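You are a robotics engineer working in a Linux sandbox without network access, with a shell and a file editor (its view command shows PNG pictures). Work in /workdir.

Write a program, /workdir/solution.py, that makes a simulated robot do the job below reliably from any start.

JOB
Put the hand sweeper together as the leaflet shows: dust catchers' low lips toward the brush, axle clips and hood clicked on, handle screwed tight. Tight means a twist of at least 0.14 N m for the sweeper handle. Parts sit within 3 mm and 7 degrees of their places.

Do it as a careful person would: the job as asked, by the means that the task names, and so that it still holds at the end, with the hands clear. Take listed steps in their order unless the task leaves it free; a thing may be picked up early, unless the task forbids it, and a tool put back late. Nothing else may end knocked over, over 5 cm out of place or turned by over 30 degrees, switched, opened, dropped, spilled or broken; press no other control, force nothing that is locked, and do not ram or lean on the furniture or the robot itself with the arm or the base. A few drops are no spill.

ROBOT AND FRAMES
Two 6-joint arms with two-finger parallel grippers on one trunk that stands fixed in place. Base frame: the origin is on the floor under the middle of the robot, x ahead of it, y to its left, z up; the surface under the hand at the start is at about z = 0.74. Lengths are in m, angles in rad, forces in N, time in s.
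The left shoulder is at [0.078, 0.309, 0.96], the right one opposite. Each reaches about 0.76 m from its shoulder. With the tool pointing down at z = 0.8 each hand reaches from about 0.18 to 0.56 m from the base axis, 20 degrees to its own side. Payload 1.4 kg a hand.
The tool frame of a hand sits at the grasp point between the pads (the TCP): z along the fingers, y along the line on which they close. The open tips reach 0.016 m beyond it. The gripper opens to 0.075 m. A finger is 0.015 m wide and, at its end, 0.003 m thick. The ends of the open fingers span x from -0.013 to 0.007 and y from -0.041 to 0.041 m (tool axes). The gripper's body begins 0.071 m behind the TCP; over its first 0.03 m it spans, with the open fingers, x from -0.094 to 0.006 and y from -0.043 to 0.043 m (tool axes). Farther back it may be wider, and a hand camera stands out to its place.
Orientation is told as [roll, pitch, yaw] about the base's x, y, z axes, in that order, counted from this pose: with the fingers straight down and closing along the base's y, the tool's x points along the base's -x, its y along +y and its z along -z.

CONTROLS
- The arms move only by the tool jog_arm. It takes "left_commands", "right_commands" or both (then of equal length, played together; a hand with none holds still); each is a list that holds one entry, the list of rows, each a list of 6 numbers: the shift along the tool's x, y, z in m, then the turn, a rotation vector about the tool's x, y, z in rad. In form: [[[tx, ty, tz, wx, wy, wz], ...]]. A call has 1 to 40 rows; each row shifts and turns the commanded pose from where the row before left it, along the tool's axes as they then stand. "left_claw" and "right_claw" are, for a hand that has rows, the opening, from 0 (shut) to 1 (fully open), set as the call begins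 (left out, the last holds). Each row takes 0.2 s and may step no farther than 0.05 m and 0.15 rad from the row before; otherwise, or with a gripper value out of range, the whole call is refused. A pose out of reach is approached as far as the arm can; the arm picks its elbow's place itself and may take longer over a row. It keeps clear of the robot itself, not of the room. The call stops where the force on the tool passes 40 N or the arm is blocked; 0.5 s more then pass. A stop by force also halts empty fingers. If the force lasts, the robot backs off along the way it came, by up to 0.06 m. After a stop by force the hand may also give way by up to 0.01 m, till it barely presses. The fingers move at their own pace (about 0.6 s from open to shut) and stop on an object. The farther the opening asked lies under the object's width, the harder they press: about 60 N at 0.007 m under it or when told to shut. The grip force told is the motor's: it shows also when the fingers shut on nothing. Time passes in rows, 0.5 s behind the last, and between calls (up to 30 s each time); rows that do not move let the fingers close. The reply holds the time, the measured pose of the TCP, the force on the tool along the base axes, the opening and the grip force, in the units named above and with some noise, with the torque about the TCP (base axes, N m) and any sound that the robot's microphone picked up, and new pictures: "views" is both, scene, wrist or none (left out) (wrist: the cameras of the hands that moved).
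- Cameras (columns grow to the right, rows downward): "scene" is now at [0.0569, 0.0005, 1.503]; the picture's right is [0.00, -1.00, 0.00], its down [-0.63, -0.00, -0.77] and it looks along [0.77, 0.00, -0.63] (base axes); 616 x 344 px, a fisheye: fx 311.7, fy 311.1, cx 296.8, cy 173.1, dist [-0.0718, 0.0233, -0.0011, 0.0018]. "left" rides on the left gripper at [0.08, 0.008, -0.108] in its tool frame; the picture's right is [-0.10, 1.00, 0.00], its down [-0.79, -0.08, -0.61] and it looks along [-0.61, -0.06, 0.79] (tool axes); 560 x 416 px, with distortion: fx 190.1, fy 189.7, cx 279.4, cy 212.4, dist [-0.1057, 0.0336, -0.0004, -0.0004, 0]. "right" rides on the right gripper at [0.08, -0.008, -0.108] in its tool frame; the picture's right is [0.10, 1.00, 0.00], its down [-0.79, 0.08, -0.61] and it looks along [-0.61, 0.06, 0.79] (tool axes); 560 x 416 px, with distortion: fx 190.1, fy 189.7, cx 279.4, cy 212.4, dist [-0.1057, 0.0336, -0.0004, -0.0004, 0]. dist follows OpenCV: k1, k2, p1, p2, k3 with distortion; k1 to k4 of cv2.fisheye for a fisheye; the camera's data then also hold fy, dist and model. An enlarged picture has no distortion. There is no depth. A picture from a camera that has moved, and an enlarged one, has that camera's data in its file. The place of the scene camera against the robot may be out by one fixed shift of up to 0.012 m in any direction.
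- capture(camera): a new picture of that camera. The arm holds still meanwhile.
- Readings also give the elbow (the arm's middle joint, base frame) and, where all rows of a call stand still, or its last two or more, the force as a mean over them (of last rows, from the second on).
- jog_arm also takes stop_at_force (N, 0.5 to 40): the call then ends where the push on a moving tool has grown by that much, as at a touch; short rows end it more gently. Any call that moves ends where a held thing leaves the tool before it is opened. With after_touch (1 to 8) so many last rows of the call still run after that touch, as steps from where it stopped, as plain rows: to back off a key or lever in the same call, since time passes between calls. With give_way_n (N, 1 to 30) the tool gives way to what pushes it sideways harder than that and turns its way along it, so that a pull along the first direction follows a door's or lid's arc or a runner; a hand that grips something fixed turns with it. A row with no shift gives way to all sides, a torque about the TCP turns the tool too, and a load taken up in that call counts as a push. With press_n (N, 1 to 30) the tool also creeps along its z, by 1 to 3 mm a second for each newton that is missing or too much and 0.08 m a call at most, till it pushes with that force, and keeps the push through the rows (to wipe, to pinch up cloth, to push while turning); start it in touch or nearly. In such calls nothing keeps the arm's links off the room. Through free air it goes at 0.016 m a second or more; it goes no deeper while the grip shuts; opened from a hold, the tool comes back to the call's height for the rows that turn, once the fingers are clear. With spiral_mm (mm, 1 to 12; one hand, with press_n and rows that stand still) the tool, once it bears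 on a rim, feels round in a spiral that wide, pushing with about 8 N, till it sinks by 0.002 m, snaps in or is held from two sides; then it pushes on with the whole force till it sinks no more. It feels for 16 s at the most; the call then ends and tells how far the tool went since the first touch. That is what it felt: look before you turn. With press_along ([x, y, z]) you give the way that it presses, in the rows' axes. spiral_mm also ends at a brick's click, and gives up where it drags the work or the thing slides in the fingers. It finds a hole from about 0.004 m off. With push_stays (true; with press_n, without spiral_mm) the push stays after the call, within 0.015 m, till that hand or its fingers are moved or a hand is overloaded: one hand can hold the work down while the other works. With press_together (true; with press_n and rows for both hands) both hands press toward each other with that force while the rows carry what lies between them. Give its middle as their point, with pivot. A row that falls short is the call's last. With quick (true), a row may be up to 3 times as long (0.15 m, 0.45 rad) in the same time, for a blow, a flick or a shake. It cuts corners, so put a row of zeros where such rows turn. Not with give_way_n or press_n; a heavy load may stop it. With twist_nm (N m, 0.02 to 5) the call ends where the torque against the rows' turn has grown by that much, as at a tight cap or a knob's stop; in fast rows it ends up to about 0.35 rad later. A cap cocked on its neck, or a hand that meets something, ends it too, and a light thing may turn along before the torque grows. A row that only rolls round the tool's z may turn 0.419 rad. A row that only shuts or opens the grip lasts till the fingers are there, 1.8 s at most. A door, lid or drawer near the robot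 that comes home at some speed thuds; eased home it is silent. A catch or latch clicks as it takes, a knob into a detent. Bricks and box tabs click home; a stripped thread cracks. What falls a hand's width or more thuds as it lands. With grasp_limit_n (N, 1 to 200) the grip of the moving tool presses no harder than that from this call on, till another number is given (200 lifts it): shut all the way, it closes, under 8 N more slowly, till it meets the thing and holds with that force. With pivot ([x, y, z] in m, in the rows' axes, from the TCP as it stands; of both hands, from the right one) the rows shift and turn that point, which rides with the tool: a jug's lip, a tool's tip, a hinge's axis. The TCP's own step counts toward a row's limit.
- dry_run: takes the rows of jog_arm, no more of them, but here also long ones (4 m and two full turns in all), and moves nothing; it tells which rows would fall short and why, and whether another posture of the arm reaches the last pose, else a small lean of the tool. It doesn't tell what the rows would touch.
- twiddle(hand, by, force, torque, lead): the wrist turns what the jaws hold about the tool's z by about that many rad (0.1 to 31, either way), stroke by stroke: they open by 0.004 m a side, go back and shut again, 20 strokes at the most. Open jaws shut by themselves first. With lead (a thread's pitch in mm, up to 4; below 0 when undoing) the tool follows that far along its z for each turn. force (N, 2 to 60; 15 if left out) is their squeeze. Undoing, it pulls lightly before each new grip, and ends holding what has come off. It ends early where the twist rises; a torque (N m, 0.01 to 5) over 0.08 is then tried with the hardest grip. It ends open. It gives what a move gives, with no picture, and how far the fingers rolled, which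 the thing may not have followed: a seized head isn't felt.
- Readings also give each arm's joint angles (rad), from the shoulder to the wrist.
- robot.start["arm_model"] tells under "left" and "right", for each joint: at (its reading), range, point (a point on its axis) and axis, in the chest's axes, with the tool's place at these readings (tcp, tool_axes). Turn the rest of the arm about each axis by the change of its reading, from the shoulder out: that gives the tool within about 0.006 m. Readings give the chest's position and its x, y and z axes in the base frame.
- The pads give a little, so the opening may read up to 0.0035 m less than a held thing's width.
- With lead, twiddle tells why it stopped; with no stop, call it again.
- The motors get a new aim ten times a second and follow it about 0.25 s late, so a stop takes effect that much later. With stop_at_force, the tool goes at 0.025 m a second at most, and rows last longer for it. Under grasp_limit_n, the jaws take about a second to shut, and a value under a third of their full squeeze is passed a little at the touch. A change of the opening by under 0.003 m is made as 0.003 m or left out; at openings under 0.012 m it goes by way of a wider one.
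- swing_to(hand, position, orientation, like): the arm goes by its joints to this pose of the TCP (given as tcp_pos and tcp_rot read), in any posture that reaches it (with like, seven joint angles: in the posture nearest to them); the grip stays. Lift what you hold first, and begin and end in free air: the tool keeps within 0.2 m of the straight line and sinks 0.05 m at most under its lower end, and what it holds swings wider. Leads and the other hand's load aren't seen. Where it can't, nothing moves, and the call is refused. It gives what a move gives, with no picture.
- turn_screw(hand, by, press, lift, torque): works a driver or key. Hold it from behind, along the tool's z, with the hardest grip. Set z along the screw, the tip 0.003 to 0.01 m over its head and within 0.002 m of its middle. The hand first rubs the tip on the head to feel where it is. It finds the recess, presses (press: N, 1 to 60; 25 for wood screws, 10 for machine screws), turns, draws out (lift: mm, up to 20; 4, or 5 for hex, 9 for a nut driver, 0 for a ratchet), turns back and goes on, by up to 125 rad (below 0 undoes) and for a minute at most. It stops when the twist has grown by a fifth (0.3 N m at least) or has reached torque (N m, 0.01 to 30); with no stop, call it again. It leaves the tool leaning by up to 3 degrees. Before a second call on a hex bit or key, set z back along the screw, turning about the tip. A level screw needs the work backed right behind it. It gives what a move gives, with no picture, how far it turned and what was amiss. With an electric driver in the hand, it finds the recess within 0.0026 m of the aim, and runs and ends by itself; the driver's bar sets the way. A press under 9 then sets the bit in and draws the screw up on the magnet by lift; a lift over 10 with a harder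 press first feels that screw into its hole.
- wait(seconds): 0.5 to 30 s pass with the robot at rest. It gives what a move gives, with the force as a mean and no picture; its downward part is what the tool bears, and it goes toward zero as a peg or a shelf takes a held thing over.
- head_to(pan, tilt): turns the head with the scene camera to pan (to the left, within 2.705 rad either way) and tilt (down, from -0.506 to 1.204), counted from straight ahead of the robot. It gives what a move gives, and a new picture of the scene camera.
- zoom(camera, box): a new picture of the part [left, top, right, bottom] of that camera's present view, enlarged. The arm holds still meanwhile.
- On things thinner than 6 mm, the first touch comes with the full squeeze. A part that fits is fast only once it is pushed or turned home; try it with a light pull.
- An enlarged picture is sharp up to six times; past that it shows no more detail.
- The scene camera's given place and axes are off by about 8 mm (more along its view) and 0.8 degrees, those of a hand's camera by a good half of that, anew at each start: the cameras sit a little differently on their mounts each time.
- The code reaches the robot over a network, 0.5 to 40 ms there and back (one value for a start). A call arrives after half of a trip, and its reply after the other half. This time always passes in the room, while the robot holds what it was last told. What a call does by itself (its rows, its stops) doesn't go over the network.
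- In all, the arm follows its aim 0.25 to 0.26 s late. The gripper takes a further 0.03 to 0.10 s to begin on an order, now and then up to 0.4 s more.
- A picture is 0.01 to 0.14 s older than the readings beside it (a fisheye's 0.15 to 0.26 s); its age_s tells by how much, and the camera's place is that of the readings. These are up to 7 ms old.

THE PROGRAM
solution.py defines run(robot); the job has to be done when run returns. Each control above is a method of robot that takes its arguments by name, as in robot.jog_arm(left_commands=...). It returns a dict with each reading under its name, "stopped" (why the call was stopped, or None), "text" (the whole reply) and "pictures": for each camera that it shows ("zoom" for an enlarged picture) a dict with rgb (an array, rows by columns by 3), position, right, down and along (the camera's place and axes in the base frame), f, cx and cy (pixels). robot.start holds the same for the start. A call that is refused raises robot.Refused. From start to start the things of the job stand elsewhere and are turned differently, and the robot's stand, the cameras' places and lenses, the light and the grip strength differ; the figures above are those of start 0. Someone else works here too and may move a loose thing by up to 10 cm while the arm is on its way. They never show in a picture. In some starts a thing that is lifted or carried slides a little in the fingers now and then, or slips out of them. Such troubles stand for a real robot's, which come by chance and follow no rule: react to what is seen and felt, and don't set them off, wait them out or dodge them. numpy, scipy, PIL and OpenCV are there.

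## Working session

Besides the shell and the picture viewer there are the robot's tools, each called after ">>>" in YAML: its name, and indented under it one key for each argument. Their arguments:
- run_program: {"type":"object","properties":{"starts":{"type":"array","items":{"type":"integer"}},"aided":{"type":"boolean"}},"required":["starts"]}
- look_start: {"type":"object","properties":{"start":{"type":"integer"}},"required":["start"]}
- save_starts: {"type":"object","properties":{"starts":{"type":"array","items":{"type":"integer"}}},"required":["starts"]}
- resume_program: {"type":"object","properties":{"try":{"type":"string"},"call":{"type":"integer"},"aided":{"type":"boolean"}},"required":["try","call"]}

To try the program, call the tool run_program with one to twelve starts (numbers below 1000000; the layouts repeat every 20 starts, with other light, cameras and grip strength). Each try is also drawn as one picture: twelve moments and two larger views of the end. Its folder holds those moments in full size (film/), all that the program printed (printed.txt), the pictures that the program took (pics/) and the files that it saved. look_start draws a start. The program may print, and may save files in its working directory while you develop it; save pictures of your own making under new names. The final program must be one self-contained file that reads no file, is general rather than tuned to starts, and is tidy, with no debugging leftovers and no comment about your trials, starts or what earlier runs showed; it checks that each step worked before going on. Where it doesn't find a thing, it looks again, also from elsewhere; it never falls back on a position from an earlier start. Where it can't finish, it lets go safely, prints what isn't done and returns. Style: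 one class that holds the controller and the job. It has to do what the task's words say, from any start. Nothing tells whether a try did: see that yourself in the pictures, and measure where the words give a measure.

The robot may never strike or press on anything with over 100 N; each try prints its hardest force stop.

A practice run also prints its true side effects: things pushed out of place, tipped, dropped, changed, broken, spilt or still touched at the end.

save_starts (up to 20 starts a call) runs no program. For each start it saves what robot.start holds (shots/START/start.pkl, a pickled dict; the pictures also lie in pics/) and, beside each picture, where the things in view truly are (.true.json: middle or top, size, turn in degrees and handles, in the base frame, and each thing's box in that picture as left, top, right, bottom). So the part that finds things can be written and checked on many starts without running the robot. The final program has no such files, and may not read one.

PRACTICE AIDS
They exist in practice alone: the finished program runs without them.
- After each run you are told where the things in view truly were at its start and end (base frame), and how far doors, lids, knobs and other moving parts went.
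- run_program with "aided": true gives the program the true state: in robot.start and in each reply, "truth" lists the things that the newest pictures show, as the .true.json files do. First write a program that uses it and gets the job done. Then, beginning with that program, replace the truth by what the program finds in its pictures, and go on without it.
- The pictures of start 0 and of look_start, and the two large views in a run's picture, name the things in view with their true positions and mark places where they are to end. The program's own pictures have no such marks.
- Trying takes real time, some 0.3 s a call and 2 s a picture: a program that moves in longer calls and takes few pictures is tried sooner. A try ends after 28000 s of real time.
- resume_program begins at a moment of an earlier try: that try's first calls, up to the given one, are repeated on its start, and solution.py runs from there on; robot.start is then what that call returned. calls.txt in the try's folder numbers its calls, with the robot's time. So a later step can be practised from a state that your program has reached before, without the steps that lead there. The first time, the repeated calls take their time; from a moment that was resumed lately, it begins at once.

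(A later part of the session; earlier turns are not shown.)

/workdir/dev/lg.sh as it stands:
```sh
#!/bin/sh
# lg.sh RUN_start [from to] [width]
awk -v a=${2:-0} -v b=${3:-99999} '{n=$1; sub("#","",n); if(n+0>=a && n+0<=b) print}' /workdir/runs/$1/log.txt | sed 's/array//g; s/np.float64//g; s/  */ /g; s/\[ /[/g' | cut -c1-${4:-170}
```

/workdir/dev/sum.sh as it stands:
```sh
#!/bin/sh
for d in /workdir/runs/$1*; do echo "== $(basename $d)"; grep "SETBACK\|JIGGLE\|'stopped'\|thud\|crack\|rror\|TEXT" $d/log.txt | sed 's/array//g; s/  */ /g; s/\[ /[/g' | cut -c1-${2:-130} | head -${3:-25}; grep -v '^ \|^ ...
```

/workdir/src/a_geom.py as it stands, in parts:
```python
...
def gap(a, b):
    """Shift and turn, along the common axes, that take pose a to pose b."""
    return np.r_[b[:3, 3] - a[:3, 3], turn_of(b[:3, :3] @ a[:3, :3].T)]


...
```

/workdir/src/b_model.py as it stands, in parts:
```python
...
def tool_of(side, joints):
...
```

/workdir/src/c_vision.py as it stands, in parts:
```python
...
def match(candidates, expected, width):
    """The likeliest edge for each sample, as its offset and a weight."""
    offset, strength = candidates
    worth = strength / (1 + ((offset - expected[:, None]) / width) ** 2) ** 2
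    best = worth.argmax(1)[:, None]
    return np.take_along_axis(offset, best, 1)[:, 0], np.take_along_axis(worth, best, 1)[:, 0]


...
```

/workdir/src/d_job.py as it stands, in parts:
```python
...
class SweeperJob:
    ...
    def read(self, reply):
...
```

View /tmp/m.jpg

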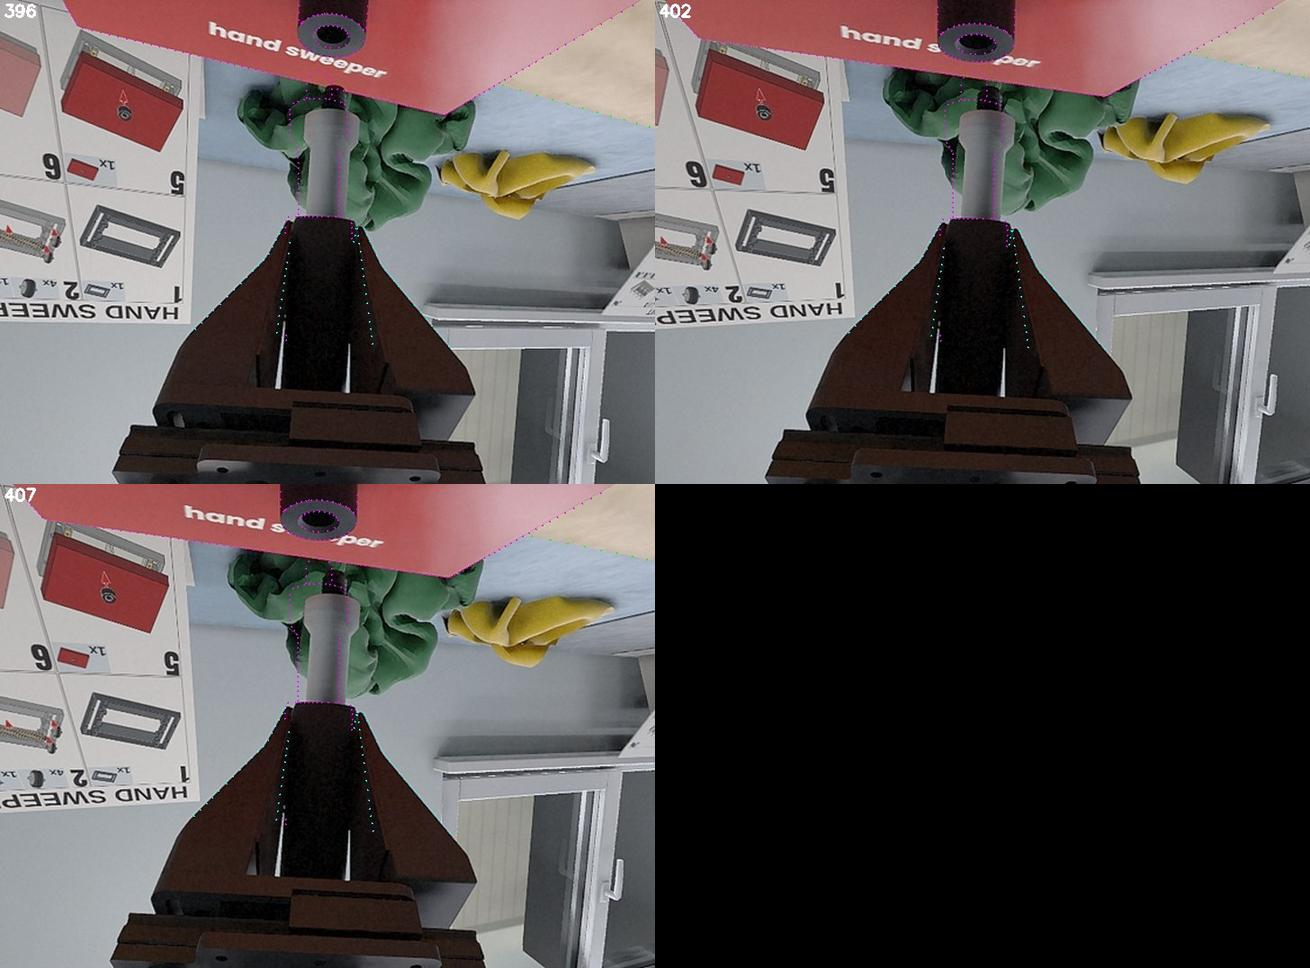

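```bash
cd /workdir && cat dev/trace.py; cat > /tmp/a.py <<'E'
exec(open('/workdir/dev/off.py').read())
import re
for st in (0,3):
    tr=pickle.load(open(f'/workdir/runs/027_start{st}/trace.pkl','rb'))
    log=open(f'/workdir/runs/027_start{st}/log.txt').read().split('\n')
    lg=[int(re.match(r'#(\d+)',l).group(1)) for l in log if 'LET GO at' in l or 'JIGGLE 1.5' in l]
    print('start',st)
    for n in lg[:12]:
        rows=[t for t in tr if n-9<=t[0]<=n]
        if st==3 and n>150 or n<60:
          for t in rows:
            g=gap(tool_of(t[1],t[3]),tool_of(t[1],t[4]))
            print(t[0],t[1][0],t[2],'z',round(tool_of(t[1],t[3])[2,3]-749,1),'miss',g[:3].round(1),'j',((t[4]-t[3])*1e3).round(1)[1:4],'lead',(t[5]*1e3).round(1)[1:4],'F',t[8].round())
          print()
E
python3 /tmp/a.py | sed 's/  */ /g' | head -120
```

```text
import pickle,sys,numpy as np
np.set_printoptions(precision=1,suppress=True,linewidth=220,formatter={'float':lambda x:f'{x:5.1f}'})
T=pickle.load(open(sys.argv[1]+'/trace.pkl','rb'));a,b=int(sys.argv[2]),int(sys.argv[3]);last={}
for n,side,rows,goal,q,lead,bias,aim,F,op,*_ in T:
    if a<=n<=b and side in last: print(n,side[0],f'{rows:2d}','goal-q',(goal-q)*1e3,'aim-q',(aim-q)*1e3,'dq',np.clip((q-last[side])*1e3,-99,99),'F',F)
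    last[side]=q
start 0
19 l 13 z 96.3 miss [-5.8 0.5 -4.4] j [-1.6 17.1 2.6] lead [ 9.2 9.1 -7.1] F [-4. 0. -0.]
21 l 2 z 82.8 miss [-0.1 -0.5 1.5] j [-5.1 3.2 -1.3] lead [ 9.6 9.1 -7.1] F [ 1. -1. 1.]
22 l 1 z 82.8 miss [-1.5 0.3 -0.4] j [-4.5 9.3 -3.8] lead [ 9.6 9.1 -7.1] F [-2. -0. -0.]
24 l 1 z 81.7 miss [-1.9 -0.5 -0.3] j [-4.1 7.7 -0.4] lead [ 9.6 8.3 -6.7] F [-3. 0. 1.]
25 l 1 z 81.7 miss [-2.1 0.3 -1.8] j [-0.3 6.8 -0.1] lead [ 9.6 8.3 -6.7] F [-2. 0. 0.]
26 l 6 z 67.7 miss [-0.3 -0.2 0.9] j [-3.1 1.7 0.8] lead [ 9.6 8.3 -6.7] F [ 0. -1. 2.]
27 l 5 z 56.7 miss [-0.3 -0.2 0.2] j [-0.4 -0.7 2.4] lead [ 9.6 8.3 -6.7] F [ 0. -0. 1.]
28 l 4 z 46.1 miss [ 0.2 -0.3 2.8] j [-6.2 -0.2 3.8] lead [ 9.6 8.3 -6.7] F [ 2. -1. 2.]

43 l 2 z 79.9 miss [-0.2 0.8 -0.2] j [-1.8 3.8 -3.1] lead [ 9.3 8.8 -7.3] F [ 1. -2. 2.]
44 l 1 z 79.9 miss [-0.4 0.6 -1.2] j [-0.8 6.6 -6.8] lead [ 9.3 8.8 -7.3] F [-1. -1. 0.]
45 l 1 z 79.9 miss [-1.6 0.4 -2.9] j [ 3.6 6.2 -4.1] lead [ 9.3 8.8 -7.3] F [-1. 0. 0.]
47 l 1 z 79.0 miss [-0.8 1.2 -2. ] j [ 4. 1.7 -0.7] lead [ 9.3 7.9 -6.5] F [ 0. 0. -0.]
48 l 1 z 79.0 miss [-0.9 0.9 -2.2] j [ 4.1 2.5 -1.7] lead [ 9.3 7.9 -6.5] F [-1. -1. 1.]
49 l 1 z 79.0 miss [-0.9 0.1 -2.2] j [ 4.2 2.3 -1.9] lead [ 9.3 7.9 -6.5] F [1. 0. 2.]
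50 l 6 z 65.0 miss [-0.1 0. 1. ] j [-0.8 -3.3 5.7] lead [ 9.3 7.9 -6.5] F [0. 0. 0.]
51 l 5 z 53.9 miss [0.2 0. 0.2] j [ 1.6 -3.5 3.6] lead [ 9.3 7.9 -6.5] F [ 0. -0. 1.]
52 l 4 z 43.4 miss [1. 0.3 2.3] j [-3. -5. 5.8] lead [ 9.3 7.9 -6.5] F [ 0. -1. 4.]

start 3
19 l 13 z 90.8 miss [-0.3 0.4 -0. ] j [ 0.5 -0.9 2.2] lead [ 10.4 9.4 -10.4] F [ 0. -0. 0.]
21 l 2 z 78.2 miss [-0.1 1.1 -0.4] j [ 3.5 -4.5 5.2] lead [ 10.2 9.4 -10.4] F [-0. 1. 1.]
22 l 1 z 78.2 miss [-0.4 -0.3 -1.9] j [ 2.3 3.9 -4.9] lead [ 10.2 9.4 -10.4] F [-0. -1. 0.]
24 l 1 z 77.5 miss [-1.8 0.7 -3.1] j [ 3.8 6.2 -3.1] lead [ 9.4 10.5 -11.7] F [0. 0. 0.]
25 l 1 z 77.5 miss [-1.7 0. -3.3] j [ 3.4 7.9 -5.7] lead [ 9.4 10.5 -11.7] F [-2. 1. 0.]
26 l 6 z 63.5 miss [0.7 0.1 1.2] j [-3.4 1. -1.9] lead [ 9.4 10.5 -11.7] F [ 1. -1. 0.]
27 l 5 z 52.5 miss [-0. 0.2 0.6] j [-3.2 3.3 -2.4] lead [ 9.4 10.5 -11.7] F [ 1. -0. 1.]
28 l 4 z 42.0 miss [-0.1 0.2 3.4] j [-8.4 0.4 5.6] lead [ 9.4 10.5 -11.7] F [-1. 0. 3.]

41 l 10 z 90.6 miss [ 0.5 -0.4 -0.3] j [-0.7 2.7 -5.9] lead [ 10. 10.7 -12.8] F [ 1. -2. 1.]
43 l 2 z 79.1 miss [ 0.1 0.2 -0.5] j [ 5.8 -6.7 6.5] lead [ 10.1 10.7 -11.3] F [-1. 0. 1.]
45 l 1 z 77.8 miss [-0.6 0.7 -1.3] j [ 1.8 3.2 -2.8] lead [ 8.7 12.3 -12.9] F [ 1. -0. 2.]
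46 l 1 z 77.8 miss [-0.7 0. -1.3] j [ 2.9 1.5 -0.9] lead [ 8.7 12.3 -12.9] F [ 0. -1. 0.]
47 l 6 z 63.9 miss [0.1 0. 0. ] j [ 1.5 -2.6 2.6] lead [ 8.7 12.3 -12.9] F [ 0. -0. 1.]
48 l 5 z 52.9 miss [ 0.1 0.1 -0.4] j [ 0.8 0.5 -1.8] lead [ 8.7 12.3 -12.9] F [-1. -0. 1.]
49 l 4 z 42.4 miss [-0.1 0.2 2.9] j [-8.9 0.6 5.7] lead [ 8.7 12.3 -12.9] F [-0. -1. 4.]

151 l 1 z 75.4 miss [-1.2 1. -2.9] j [ 4.9 4.6 -4.4] lead [ 9.9 10.1 -13.1] F [ 1. -0. 1.]
152 l 1 z 75.4 miss [-1.5 -0.3 -3. ] j [ 3.9 7. -7. ] lead [ 9.9 10.1 -13.1] F [-0. 0. 1.]
154 l 1 z 75.7 miss [-1.9 -0.4 -3.1] j [ 3. 9. -8.2] lead [ 8.7 4.7 -2.1] F [ 2. -1. 0.]
155 l 1 z 75.7 miss [-3.3 0.9 -3.6] j [ 4.2 7.7 -0.1] lead [ 8.7 4.7 -2.1] F [-1. -0. -0.]
157 l 1 z 75.0 miss [-2.5 0.4 -2.5] j [ 2.1 6.5 -0.9] lead [ 9.9 3.2 -10.9] F [ 2. -1. 0.]
158 l 6 z 61.0 miss [0.7 0.4 2.6] j [-11.4 8.4 -9. ] lead [ 9.9 12.1 -14.7] F [-0. 1. 2.]
159 l 3 z 54.0 miss [0.7 0.4 9.2] j [-26.1 0.2 13.9] lead [ 9.9 12.1 -14.7] F [-1. 0. 8.]
160 l 8 z 54.0 miss [1.3 0.6 9.5] j [-22.2 -8.5 23.1] lead [ 2.7 -6.4 -5.5] F [-5. 1. 5.]

175 l 1 z 76.2 miss [-2.3 -0.7 -3.5] j [ 5.5 5.9 -3.1] lead [ 9.8 -0.6 -0.5] F [ 0. 1. -0.]
176 l 1 z 76.2 miss [-2. 0.2 -3.7] j [ 7.3 4. -2.1] lead [ 9.8 -0.6 -0.5] F [-4. 0. -0.]
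178 l 1 z 75.0 miss [-1.3 -0.7 -2.7] j [ 5.9 1.8 -1.6] lead [ 12.1 6.4 -11.4] F [-3. 1. 1.]
179 l 1 z 75.0 miss [-0.9 0.6 -2.5] j [ 4.6 3.3 -3.4] lead [ 12.1 6.4 -11.4] F [ 1. -0. 0.]
180 l 1 z 75.0 miss [-0.4 -0. -2.6] j [ 5.1 3.5 -6.8] lead [ 12.1 6.4 -11.4] F [-1. 0. -0.]
181 l 6 z 61.0 miss [1.2 0.1 3. ] j [-8.6 1.3 -1.7] lead [ 12.1 10. -11.4] F [-1. 0. 4.]
182 l 3 z 53.9 miss [1.2 0.1 9.6] j [-22.8 -7.2 21. ] lead [ 12.1 10. -11.4] F [-2. 1. 7.]
183 l 8 z 53.9 miss [1.6 0.2 9.8] j [-22.2 -9.3 22.6] lead [ 3.1 -6.4 -2.1] F [-3. 1. 6.]

191 l 1 z 74.9 miss [-0.5 0.6 -0.8] j [1.6 0.7 0.6] lead [ 12.4 9.9 -11.9] F [-1. 0. 2.]
192 l 1 z 74.9 miss [-1.3 0.6 -2.5] j [ 5.3 1.9 -0.4] lead [ 12.4 9.9 -11.9] F [ 0. -0. 1.]
193 l 1 z 74.9 miss [-1.5 -0.5 -2.5] j [ 5.2 2.1 -0.5] lead [ 12.4 9.9 -11.9] F [0. 0. 1.]
194 l 1 z 74.9 miss [-1.2 0.8 -2.5] j [ 5.5 1.6 -0.1] lead [ 12.4 9.9 -11.9] F [-1. 0. -0.]
195 l 1 z 74.9 miss [-1.4 0.3 -2.8] j [6.7 0.7 1.1] lead [ 12.4 9.9 -11.9] F [ 1. -0. 0.]
196 l 6 z 60.9 miss [-0. 0.2 -1.3] j [ 4.3 -1.2 -0.4] lead [ 12.4 9.9 -11.9] F [-1. 0. 1.]
197 l 3 z 53.9 miss [0.8 0.2 4. ] j [ -5.4 -11. 18.2] lead [ 12.4 9.9 -11.9] F [-0. 0. 4.]
198 l 2 z 53.9 miss [-1.6 0.6 2.1] j [-3.7 -6.4 19.9] lead [ 12.4 9.9 -11.9] F [-0. 0. 12.]
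199 l 2 z 53.9 miss [-3.4 0.7 0.1] j [ 1. -6.4 24. ] lead [ 12.4 9.9 -11.9] F [-0. 1. 17.]
200 l 4 z 53.9 miss [0.4 0.7 3.9] j [ -5.6 -10.5 19.3] lead [ 12.4 9.9 -11.9] F [-2. 1. -0.]

221 l 36 z 149.7 miss [ 0.5 0.9 -1.6] j [ 2.9 1.6 -2.3] lead [-12.2 9.3 -11.4] F [ 2. -1. -1.]
223 r 11 z 185.7 miss [-0.7 -1.6 -1.1] j [-2.4 3.5 3.4] lead [11.9 -9.9 -7.2] F [-4. -1. -1.]
225 r 5 z 153.3 miss [-0.1 -1.7 -1.1] j [ 0.2 5.1 -3.3] lead [12.5 9.9 -8. ] F [-1. -0. 1.]
227 r 1 z 150.9 miss [-1.8 -1.2 -3.2] j [ 4.3 7.4 -2.7] lead [12.4 0.1 -7.2] F [-3. -1. -2.]
229 r 6 z 136.2 miss [-0.4 0.2 -0.3] j [ 2.3 -5.1 8.1] lead [12.4 8.6 -7.2] F [ 0. -0. 2.]
230 r 3 z 136.2 miss [-0.1 1.1 -0.4] j [ 3.1 -2.1 -0. ] lead [12.4 8.6 -7.2] F [ 1. -1. 2.]

243 r 1 z 76.1 miss [-1.6 -1.7 -3.4] j [ 0.7 10.7 -4. ] lead [11.8 10. -9.2] F [-2. -1. 0.]
245 r 1 z 76.2 miss [-1.7 -1.1 -3.8] j [ 2. 10.1 -5.3] lead [ 5. 10. -6.4] F [1. 1. 1.]
246 r 1 z 76.3 miss [-1.8 -1.7 -4.1] j [ 2. 10.7 -4.5] lead [ 5. 10. -6.4] F [-1. -2. -0.]
248 r 1 z 75.4 miss [-1.5 -1.6 -3.2] j [3.3 4.8 1.8] lead [ 4.5 10. -9.2] F [-2. -3. 1.]
249 r 6 z 61.5 miss [0.3 0.4 1.8] j [-4.9 2.9 -2.7] lead [11.8 10. -9.2] F [2. 3. 2.]
250 r 3 z 54.5 miss [1.3 0.7 2.8] j [-4.7 -0.4 -2.6] lead [11.8 10. -9.2] F [-3. -3. 2.]
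251 r 2 z 54.5 miss [-1.1 -0.6 -1.3] j [0.4 3.2 0.3] lead [11.8 10. -9.2] F [-1. -1. 13.]
252 r 4 z 54.5 miss [1.7 0.4 2.6] j [-4.2 -0.2 -3.5] lead [11.8 10. -9.2] F [1. 0. 0.]

267 l 59 z 102.8 miss [0.4 0.4 0.9] j [-0.3 -3.2 3. ] lead [10.4 8.1 -9.8] F [1. 0. 0.]
269 l 2 z 90.5 miss [-1.2 0.3 -3.1] j [ 5. 3. -0.4] lead [ 10.4 8.9 -10.6] F [-4. 1. 0.]
271 l 1 z 90.9 miss [-1.6 2.2 -0.9] j [-2.5 8.3 0.5] lead [10.4 -7.5 5.8] F [-5. 2. -1.]
272 l 1 z 90.9 miss [-1.3 0.4 -0.7] j [0.5 1.6 3.4] lead [10.4 -7.5 5.8] F [-4. 1. 0.]
273 l 6 z 76.9 miss [0.7 0.1 0.3] j [-1.2 1.1 -3.3] lead [ 10.4 8.1 -10.5] F [0. 1. 0.]
274 l 5 z 65.9 miss [-0. 0.4 1.1] j [-5.7 6.1 -3.8] lead [ 10.4 8.1 -10.5] F [ 0. 0. -0.]
275 l 5 z 54.9 miss [ 0.2 -0.1 1. ] j [-4.6 4.4 -3.6] lead [ 10.4 8.1 -10.5] F [-1. 0. 0.]
276 l 3 z 48.9 miss [-0.1 0.4 3.2] j [-9.1 3.9 1.7] lead [ 10.4 8.1 -10.5] F [ 0. -0. 2.]
```

```bash
cd /workdir && dev/sum.sh 027 150 14; grep -h "LET GO" runs/027_start[0-3]/log.txt | sed 's/  */ /g' | cut -c1-90 | head -40
```

```text
== 027_start0
#339 t458 JIGGLE 1.5 [0.18 0.21 25.55 0.15 -0.01 0.07] -> [0.75 0.42 23.73 0.13 -0.3 0.21] F [-2.8 0.6 0.1]
#372 t500 JIGGLE 1.5 [2.63 1.75 76.37 -0.24 -0.78 29.71] -> [1.01 -0.44 73.97 -0.32 -0.26 29.41] F [-5.1 -4.5 0.7]
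#461 t753 SETBACK the handle does not come tight
#558 t1040 SETBACK the handle does not come tight
#655 t1327 SETBACK the handle does not come tight
#752 t1618 SETBACK the handle does not come tight
#849 t1904 SETBACK the handle does not come tight
RuntimeError: too many setbacks
== 027_start1
#42 t63 SETBACK the wheel does not sit in its place
#64 t97 JIGGLE 1.5 [52.82 93.01 56.88 -0.45 -3.65 0.08] -> [55.21 92.78 54.8 -0.45 -4.06 -0.06] F [-4.4 0.7 1.7]
#65 t100 JIGGLE 2.5 [55.21 92.78 54.8 -0.45 -4.06 -0.06] -> [55.05 92.41 54.91 -0.61 -4.17 0.07] F [-2.6 0.1 0.4]
#66 t105 JIGGLE 4 [55.05 92.41 54.91 -0.61 -4.17 0.07] -> [55.04 91.9 55.01 -0.71 -3.94 -0.02] F [-1.5 0.9 1.2]
#67 t107 SETBACK the wheel catches on the frame
#81 t119 JIGGLE 1.5 [53.08 91.94 56.45 -0.33 -3.86 0.01] -> [54.02 91.9 56.26 -0.33 -4.03 0.03] F [-1.3 0.3 1.7]
#82 t122 JIGGLE 2.5 [54.02 91.9 56.26 -0.33 -4.03 0.03] -> [54.43 91.73 55.75 -0.33 -3.92 -0.08] F [-2.4 0.4 1.3]
#83 t127 JIGGLE 4 [54.43 91.73 55.75 -0.33 -3.92 -0.08] -> [53.65 91.55 56.1 -0.49 -4.43 -0.05] F [-2. 1.1 2.3]
#84 t129 SETBACK the wheel catches on the frame
#110 t150 JIGGLE 1.5 [54.24 92.73 55.69 -0.31 -4. 0.02] -> [54.49 92.55 55.88 -0.31 -3.77 -0.06] F [-3.6 0.8 2.2]
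#111 t153 JIGGLE 2.5 [54.49 92.55 55.88 -0.31 -3.77 -0.06] -> [55.28 92.28 55.51 -0.41 -4.11 0. ] F [1.9 -0.1 2.9]
#112 t158 JIGGLE 4 [55.28 92.28 55.51 -0.41 -4.11 0. ] -> [54.68 92.48 55.59 -0.31 -3.89 -0.2 ] F [-3. -0.1 1.6]
#113 t159 SETBACK the wheel catches on the frame
#130 t174 JIGGLE 1.5 [54.63 93.83 55.65 -0.14 -3.9 0.06] -> [55.92 93.91 55.27 -0.14 -4.3 0.17] F [-1.3 0.7 1.9]
RuntimeError: too many setbacks
== 027_start2
#54 t82 SETBACK the wheel does not sit in its place
#81 t121 JIGGLE 1.5 [-35.42 91.93 59.15 -0.36 -0.4 -0.05] -> [-35.5 91.97 59.45 -0.4 -0.8 -0.02] F [-3.2 0. 5.7]
#82 t124 JIGGLE 2.5 [-35.5 91.97 59.45 -0.4 -0.8 -0.02] -> [-35.48 92.1 59.48 -0.41 -1.09 -0.14] F [-3.9 0.6 5.2]
#83 t129 JIGGLE 4 [-35.48 92.1 59.48 -0.41 -1.09 -0.14] -> [-17.13 91.19 54.66 -0.41 -4.53 0.02] F [-3.5 0.3 0.7]
#84 t131 SETBACK the wheel catches on the frame
#101 t146 JIGGLE 1.5 [-20.02 94.69 55.75 -0.12 -3.51 0.17] -> [-18.45 94.72 55.17 -0.1 -3.91 0.2 ] F [-2.4 0.4 1.4]
#102 t150 JIGGLE 2.5 [-18.45 94.72 55.17 -0.1 -3.91 0.2 ] -> [-16.83 94.07 54.44 -0.32 -4.49 0.07] F [-0.9 -0.3 2.5]
#103 t154 JIGGLE 4 [-16.83 94.07 54.44 -0.32 -4.49 0.07] -> [-15.4 94.17 53.12 -0.25 -4.6 0.15] F [-2. 0.5 2.1]
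#104 t156 SETBACK the wheel catches on the frame
#111 t164 JIGGLE 1.5 [-26.73 93.57 58.09 0.11 -2.12 0.12] -> [-19.12 92.52 56.24 -0.12 -3.73 0.13] F [1.9 -0.3 3.6]
#112 t167 JIGGLE 2.5 [-19.12 92.52 56.24 -0.12 -3.73 0.13] -> [-17.01 92.2 53.97 -0.18 -4.08 0. ] F [-1.9 0.2 1.3]
#113 t172 JIGGLE 4 [-17.01 92.2 53.97 -0.18 -4.08 0. ] -> [-16.54 92.18 53.58 -0.22 -4.48 0.04] F [-1.8 1.1 2.8]
#114 t173 SETBACK the wheel catches on the frame
#134 t191 JIGGLE 1.5 [-34.42 94.78 58.21 0.11 -0.31 -0.01] -> [-33.25 94.9 58.79 0.12 -0.82 0.02] F [-0.9 1.2 6.6]
RuntimeError: too many setbacks
== 027_start3
#160 t230 JIGGLE 1.5 [0.97 81.26 34.22 0.11 0.68 -179.86] -> [1.46 81.58 34.53 -0.06 0.46 -179.86] F [-4.8 1.2 4.9]
#161 t234 JIGGLE 2.5 [1.46 81.58 34.53 -0.06 0.46 -179.86] -> [1.19 81.86 34.32 -0.11 0.57 -179.91] F [-6.4 0.3 6.4]
#162 t238 JIGGLE 4 [1.19 81.86 34.32 -0.11 0.57 -179.91] -> [1.27 81.36 34.33 -0. 0.46 -179.99] F [-5.1 0.8 6.1]
#163 t240 SETBACK the axle clip catches on the frame
#183 t258 JIGGLE 1.5 [1.46 81.03 34.54 0. 0.53 -179.93] -> [1.81 81.16 34.74 -0.05 0.53 -179.91] F [-2.7 1.2 5.6]
#184 t261 JIGGLE 2.5 [1.81 81.16 34.74 -0.05 0.53 -179.91] -> [1.63 82.38 34.13 -0.36 0.65 -179.88] F [-3.9 0.2 6.3]
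#185 t266 JIGGLE 4 [1.63 82.38 34.13 -0.36 0.65 -179.88] -> [3.32 80.19 35.54 0.23 1.04 179.97] F [-4.7 0.2 4.9]
#186 t268 SETBACK the axle clip catches on the frame
#210 t296 SETBACK the fingers do not get down to the axle clip
#407 t571 SETBACK the handle is not in the fingers as it was
 #410 jog_arm {'heard': 'thud'}
 #411 jog_arm {'heard': 'thud, thud'}
#414 t581 SETBACK no handle is found within reach
RuntimeError: too many setbacks
#28 t52 LET GO at [36.24 93.76 23.74 0.1 -0.17 0.03] F [ 1.8 -0.8 2.3]
#52 t79 LET GO at [-34.96 94.2 23.27 -0.05 -0.12 -0.06] F [ 0.2 -1. 3.6]
#75 t106 LET GO at [ 36.64 -93.6 24.32 0.18 -0.36 0.22] F [-0.5 -0.1 1.3]
#102 t135 LET GO at [-35.13 -93.99 23.09 -0.1 -0.06 0.05] F [ 0.2 -0.5 2.2]
#125 t165 LET GO at [ 0.56 -0.21 21.61 -0.37 -0.11 -0.06] F [-1. -0.7 3.8]
#150 t208 LET GO at [ -89.09 -151.62 115.2 -36.77 -13.05 16.39] F [ 2.67 -0.58 -0.76]
#164 t229 LET GO at [ 0.06 81.07 29.24 -0.11 -0.02 0.15] F [-1.4 -0.3 0. ]
#191 t268 LET GO at [ -90.7 -155.45 113.06 59.19 -3.29 168.38] F [ 1.69 0.77 -1.24]
#208 t292 LET GO at [ 0.5 -81.19 28.2 -0.26 0.19 179.84] F [-1.8 0.8 -0.1]
#231 t325 LET GO at [ 51.89 0.01 3.98 -0.39 0.21 -179.98] F [0. 0.8 2.2]
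#254 t357 LET GO at [-49.47 0.46 3.87 0.31 -0.17 0.03] F [-1.2 -0.1 3.1]
#278 t387 LET GO at [25.85 -0.21 15.41 0.06 -0.15 -0.04] F [-0.9 0.4 2.8]
#307 t420 LET GO at [-23.73 -0.16 15.74 0.08 -0.38 0.09] F [-1.9 -0.1 4.4]
#344 t463 LET GO at [-0.26 1.34 22.18 0.37 -0.03 0.24] F [-1.6 1.7 -0.3]
#373 t503 LET GO at [ 0.41 0.88 73.48 -0.23 -0.29 -0.57] F [-4.3 -6.9 0.6]
#38 t60 LET GO at [35.84 93.38 24.52 0.11 0.13 0.01] F [-0.6 0. 3.6]
#28 t53 LET GO at [36.09 94.42 22.88 -0.35 0.02 0.25] F [0.8 0.6 0.2]
#50 t79 LET GO at [-35.79 94.57 23.59 0.1 -0.17 0.08] F [-3.2 0. 3.1]
#28 t50 LET GO at [35.95 93.97 24.38 0.04 -0.15 0.03] F [-0.9 0.4 3.2]
#49 t75 LET GO at [-36.12 94.06 23.92 -0.14 -0.12 -0.22] F [-0.1 -0.7 3.5]
#69 t100 LET GO at [ 35.74 -93.56 24.82 0.06 0.01 0.01] F [ 0.6 -1.4 4.2]
#93 t128 LET GO at [-35.8 -93.87 24.27 0.06 -0.02 0.06] F [-0.3 1.7 3.6]
#113 t156 LET GO at [ 1.08 -0.14 21.29 0.01 0. 0.09] F [ 1.4 -0.1 4.5]
#139 t202 LET GO at [ -50.64 -153.72 110.67 63.3 -3.08 168.23] F [ 0.16 -0.27 1.4 ]
#200 t281 LET GO at [ 0.36 81.9 28.91 -0.26 -0.14 -179.95] F [-1.6 0.6 -0.2]
#230 t335 LET GO at [ -46.91 -146.28 114.03 -44.23 -18.65 178.68] F [ 2.02 -0.22 -0.67]
#252 t361 LET GO at [ 2.04 -80.58 27.73 -0.1 0.59 179.81] F [0.8 0.2 0.2]
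#276 t406 LET GO at [ 50.92 0.06 4.12 0.28 0.1 -179.87] F [ 0. -0.2 2.3]
#300 t440 LET GO at [-51.77 0.44 4.08 -0.22 -0.09 0.13] F [-1.4 0. 2.6]
#323 t470 LET GO at [25.82 -0.37 15.84 -0.09 -0.04 0.01] F [-0.7 -0.6 3.2]
#345 t498 LET GO at [-23.74 -0.46 15.65 -0.16 0.04 -0.05] F [-0.7 -0.3 3.5]
#381 t538 LET GO at [ 0.03 0.48 21.59 -0.04 0.04 0.13] F [-1.7 0. -1.3]
#407 t571 LET GO at [ 2.08 0.83 91.06 -0.36 -0.6 14.8 ] F [-1. -1.8 -0.6]
```

```bash
cd /workdir && dev/lg.sh 027_start0 373 445 150 | grep -v "look\|refit" | cut -c1-120 | head -34; dev/lg.sh 027_start1 38 43 200
```

```text
#373 t503 swing right -5 -30 twist 0.05 F [-4.3 -6.9 0.6] op 26.1 59.5
#373 t503 LET GO at [0.41 0.88 73.48 -0.23 -0.29 -0.57] F [-4.3 -6.9 0.6]
#377 t507 == checkpoint handle
#385 t530 swing left 40 -70 twist 0.04 F [-3.1 -2.6 0.7] op 26.1 18.6
#389 t539 swing left -60 50 twist -0.03 F [-3. 3.4 0.1] op 40.2 0.1
#391 t548 swing left 40 -70 twist 0.06 F [-3.6 0.2 1.1] op 26.1 18.0
#395 t557 swing left -60 50 twist 0.01 F [-5.7 4.3 -0.3] op 40.2 0.0
#397 t566 swing left 40 -70 twist 0.07 F [-4.1 -0.4 2. ] op 26.1 18.2
#401 t575 swing left -60 50 twist -0.05 F [-4.2 5.1 -1.1] op 40.2 0.0
#403 t585 swing left 40 -70 twist 0.09 F [-5.1 0.9 2.5] op 26.1 18.1
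#407 t593 swing left -60 50 twist -0.01 F [-2.2 2.4 0. ] op 40.2 0.1
#409 t603 swing left 40 -70 twist 0.08 F [-4.5 -0.2 1.6] op 26.1 17.6
#413 t611 swing left -60 50 twist -0.03 F [-2. 2.1 0. ] op 40.2 0.1
#415 t621 swing left 40 -70 twist 0.0 F [-1.1 0.4 3.9] op 26.1 18.0
#419 t630 swing left -60 50 twist -0.04 F [0.3 0.9 -0.5] op 40.2 0.1
#421 t639 swing left 40 -70 twist 0.08 F [-3.1 0.4 1.8] op 26.1 17.9
#425 t648 swing left -60 50 twist -0.06 F [-4. 4.1 -0.6] op 40.2 0.0
#427 t657 swing left 40 -70 twist 0.08 F [-3.7 1.1 2.7] op 26.1 18.3
#431 t666 swing left -60 50 twist 0.04 F [-1.6 2.2 -0.8] op 40.2 0.1
#433 t675 swing left 40 -70 twist 0.31 F [-3.6 -0.7 1.6] op 26.1 17.5
#437 t684 swing left -60 50 twist -0.02 F [-4. 4.5 -0.2] op 39.4 0.0
#439 t692 swing left 40 -70 twist 0.48 F [-3.7 -1.8 1.8] op 26.1 26.8
#443 t701 swing left -60 50 twist -0.05 F [-3.1 2.6 -0.2] op 40.2 0.0
#445 t710 swing left 40 -70 twist 0.52 F [-4.2 -1.2 2.4] op 25.7 34.3
#38 t60 LET GO at [35.84 93.38 24.52 0.11 0.13 0.01] F [-0.6 0. 3.6]
#42 t63 look left [(0.84, 695)] at [69.32 93.74 66. ] surprise [-0.36 0.28 -0.59 0.01 0. 0.04]
#42 t63 refit wheel [(0.48, 35)] [75.98 94. 20.56 -0. -0.01 -0.01] by [0. 0. 0. 0. 0. 0.]
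#42 t63 find wheel [(0.44, 38), (0.65, 54), (0.42, 77), (0.68, 53), (0.21, 108), (0.28, 60), (0.29, 58), (0.57, 54), (0.7, 52), (0.65, 54), (0.21, 149), (0.25, 70), (0.3, 70), (0.42, 95), (0.34, 79), 
#42 t63 SETBACK the wheel does not sit in its place
#42 t63 == checkpoint recover
```

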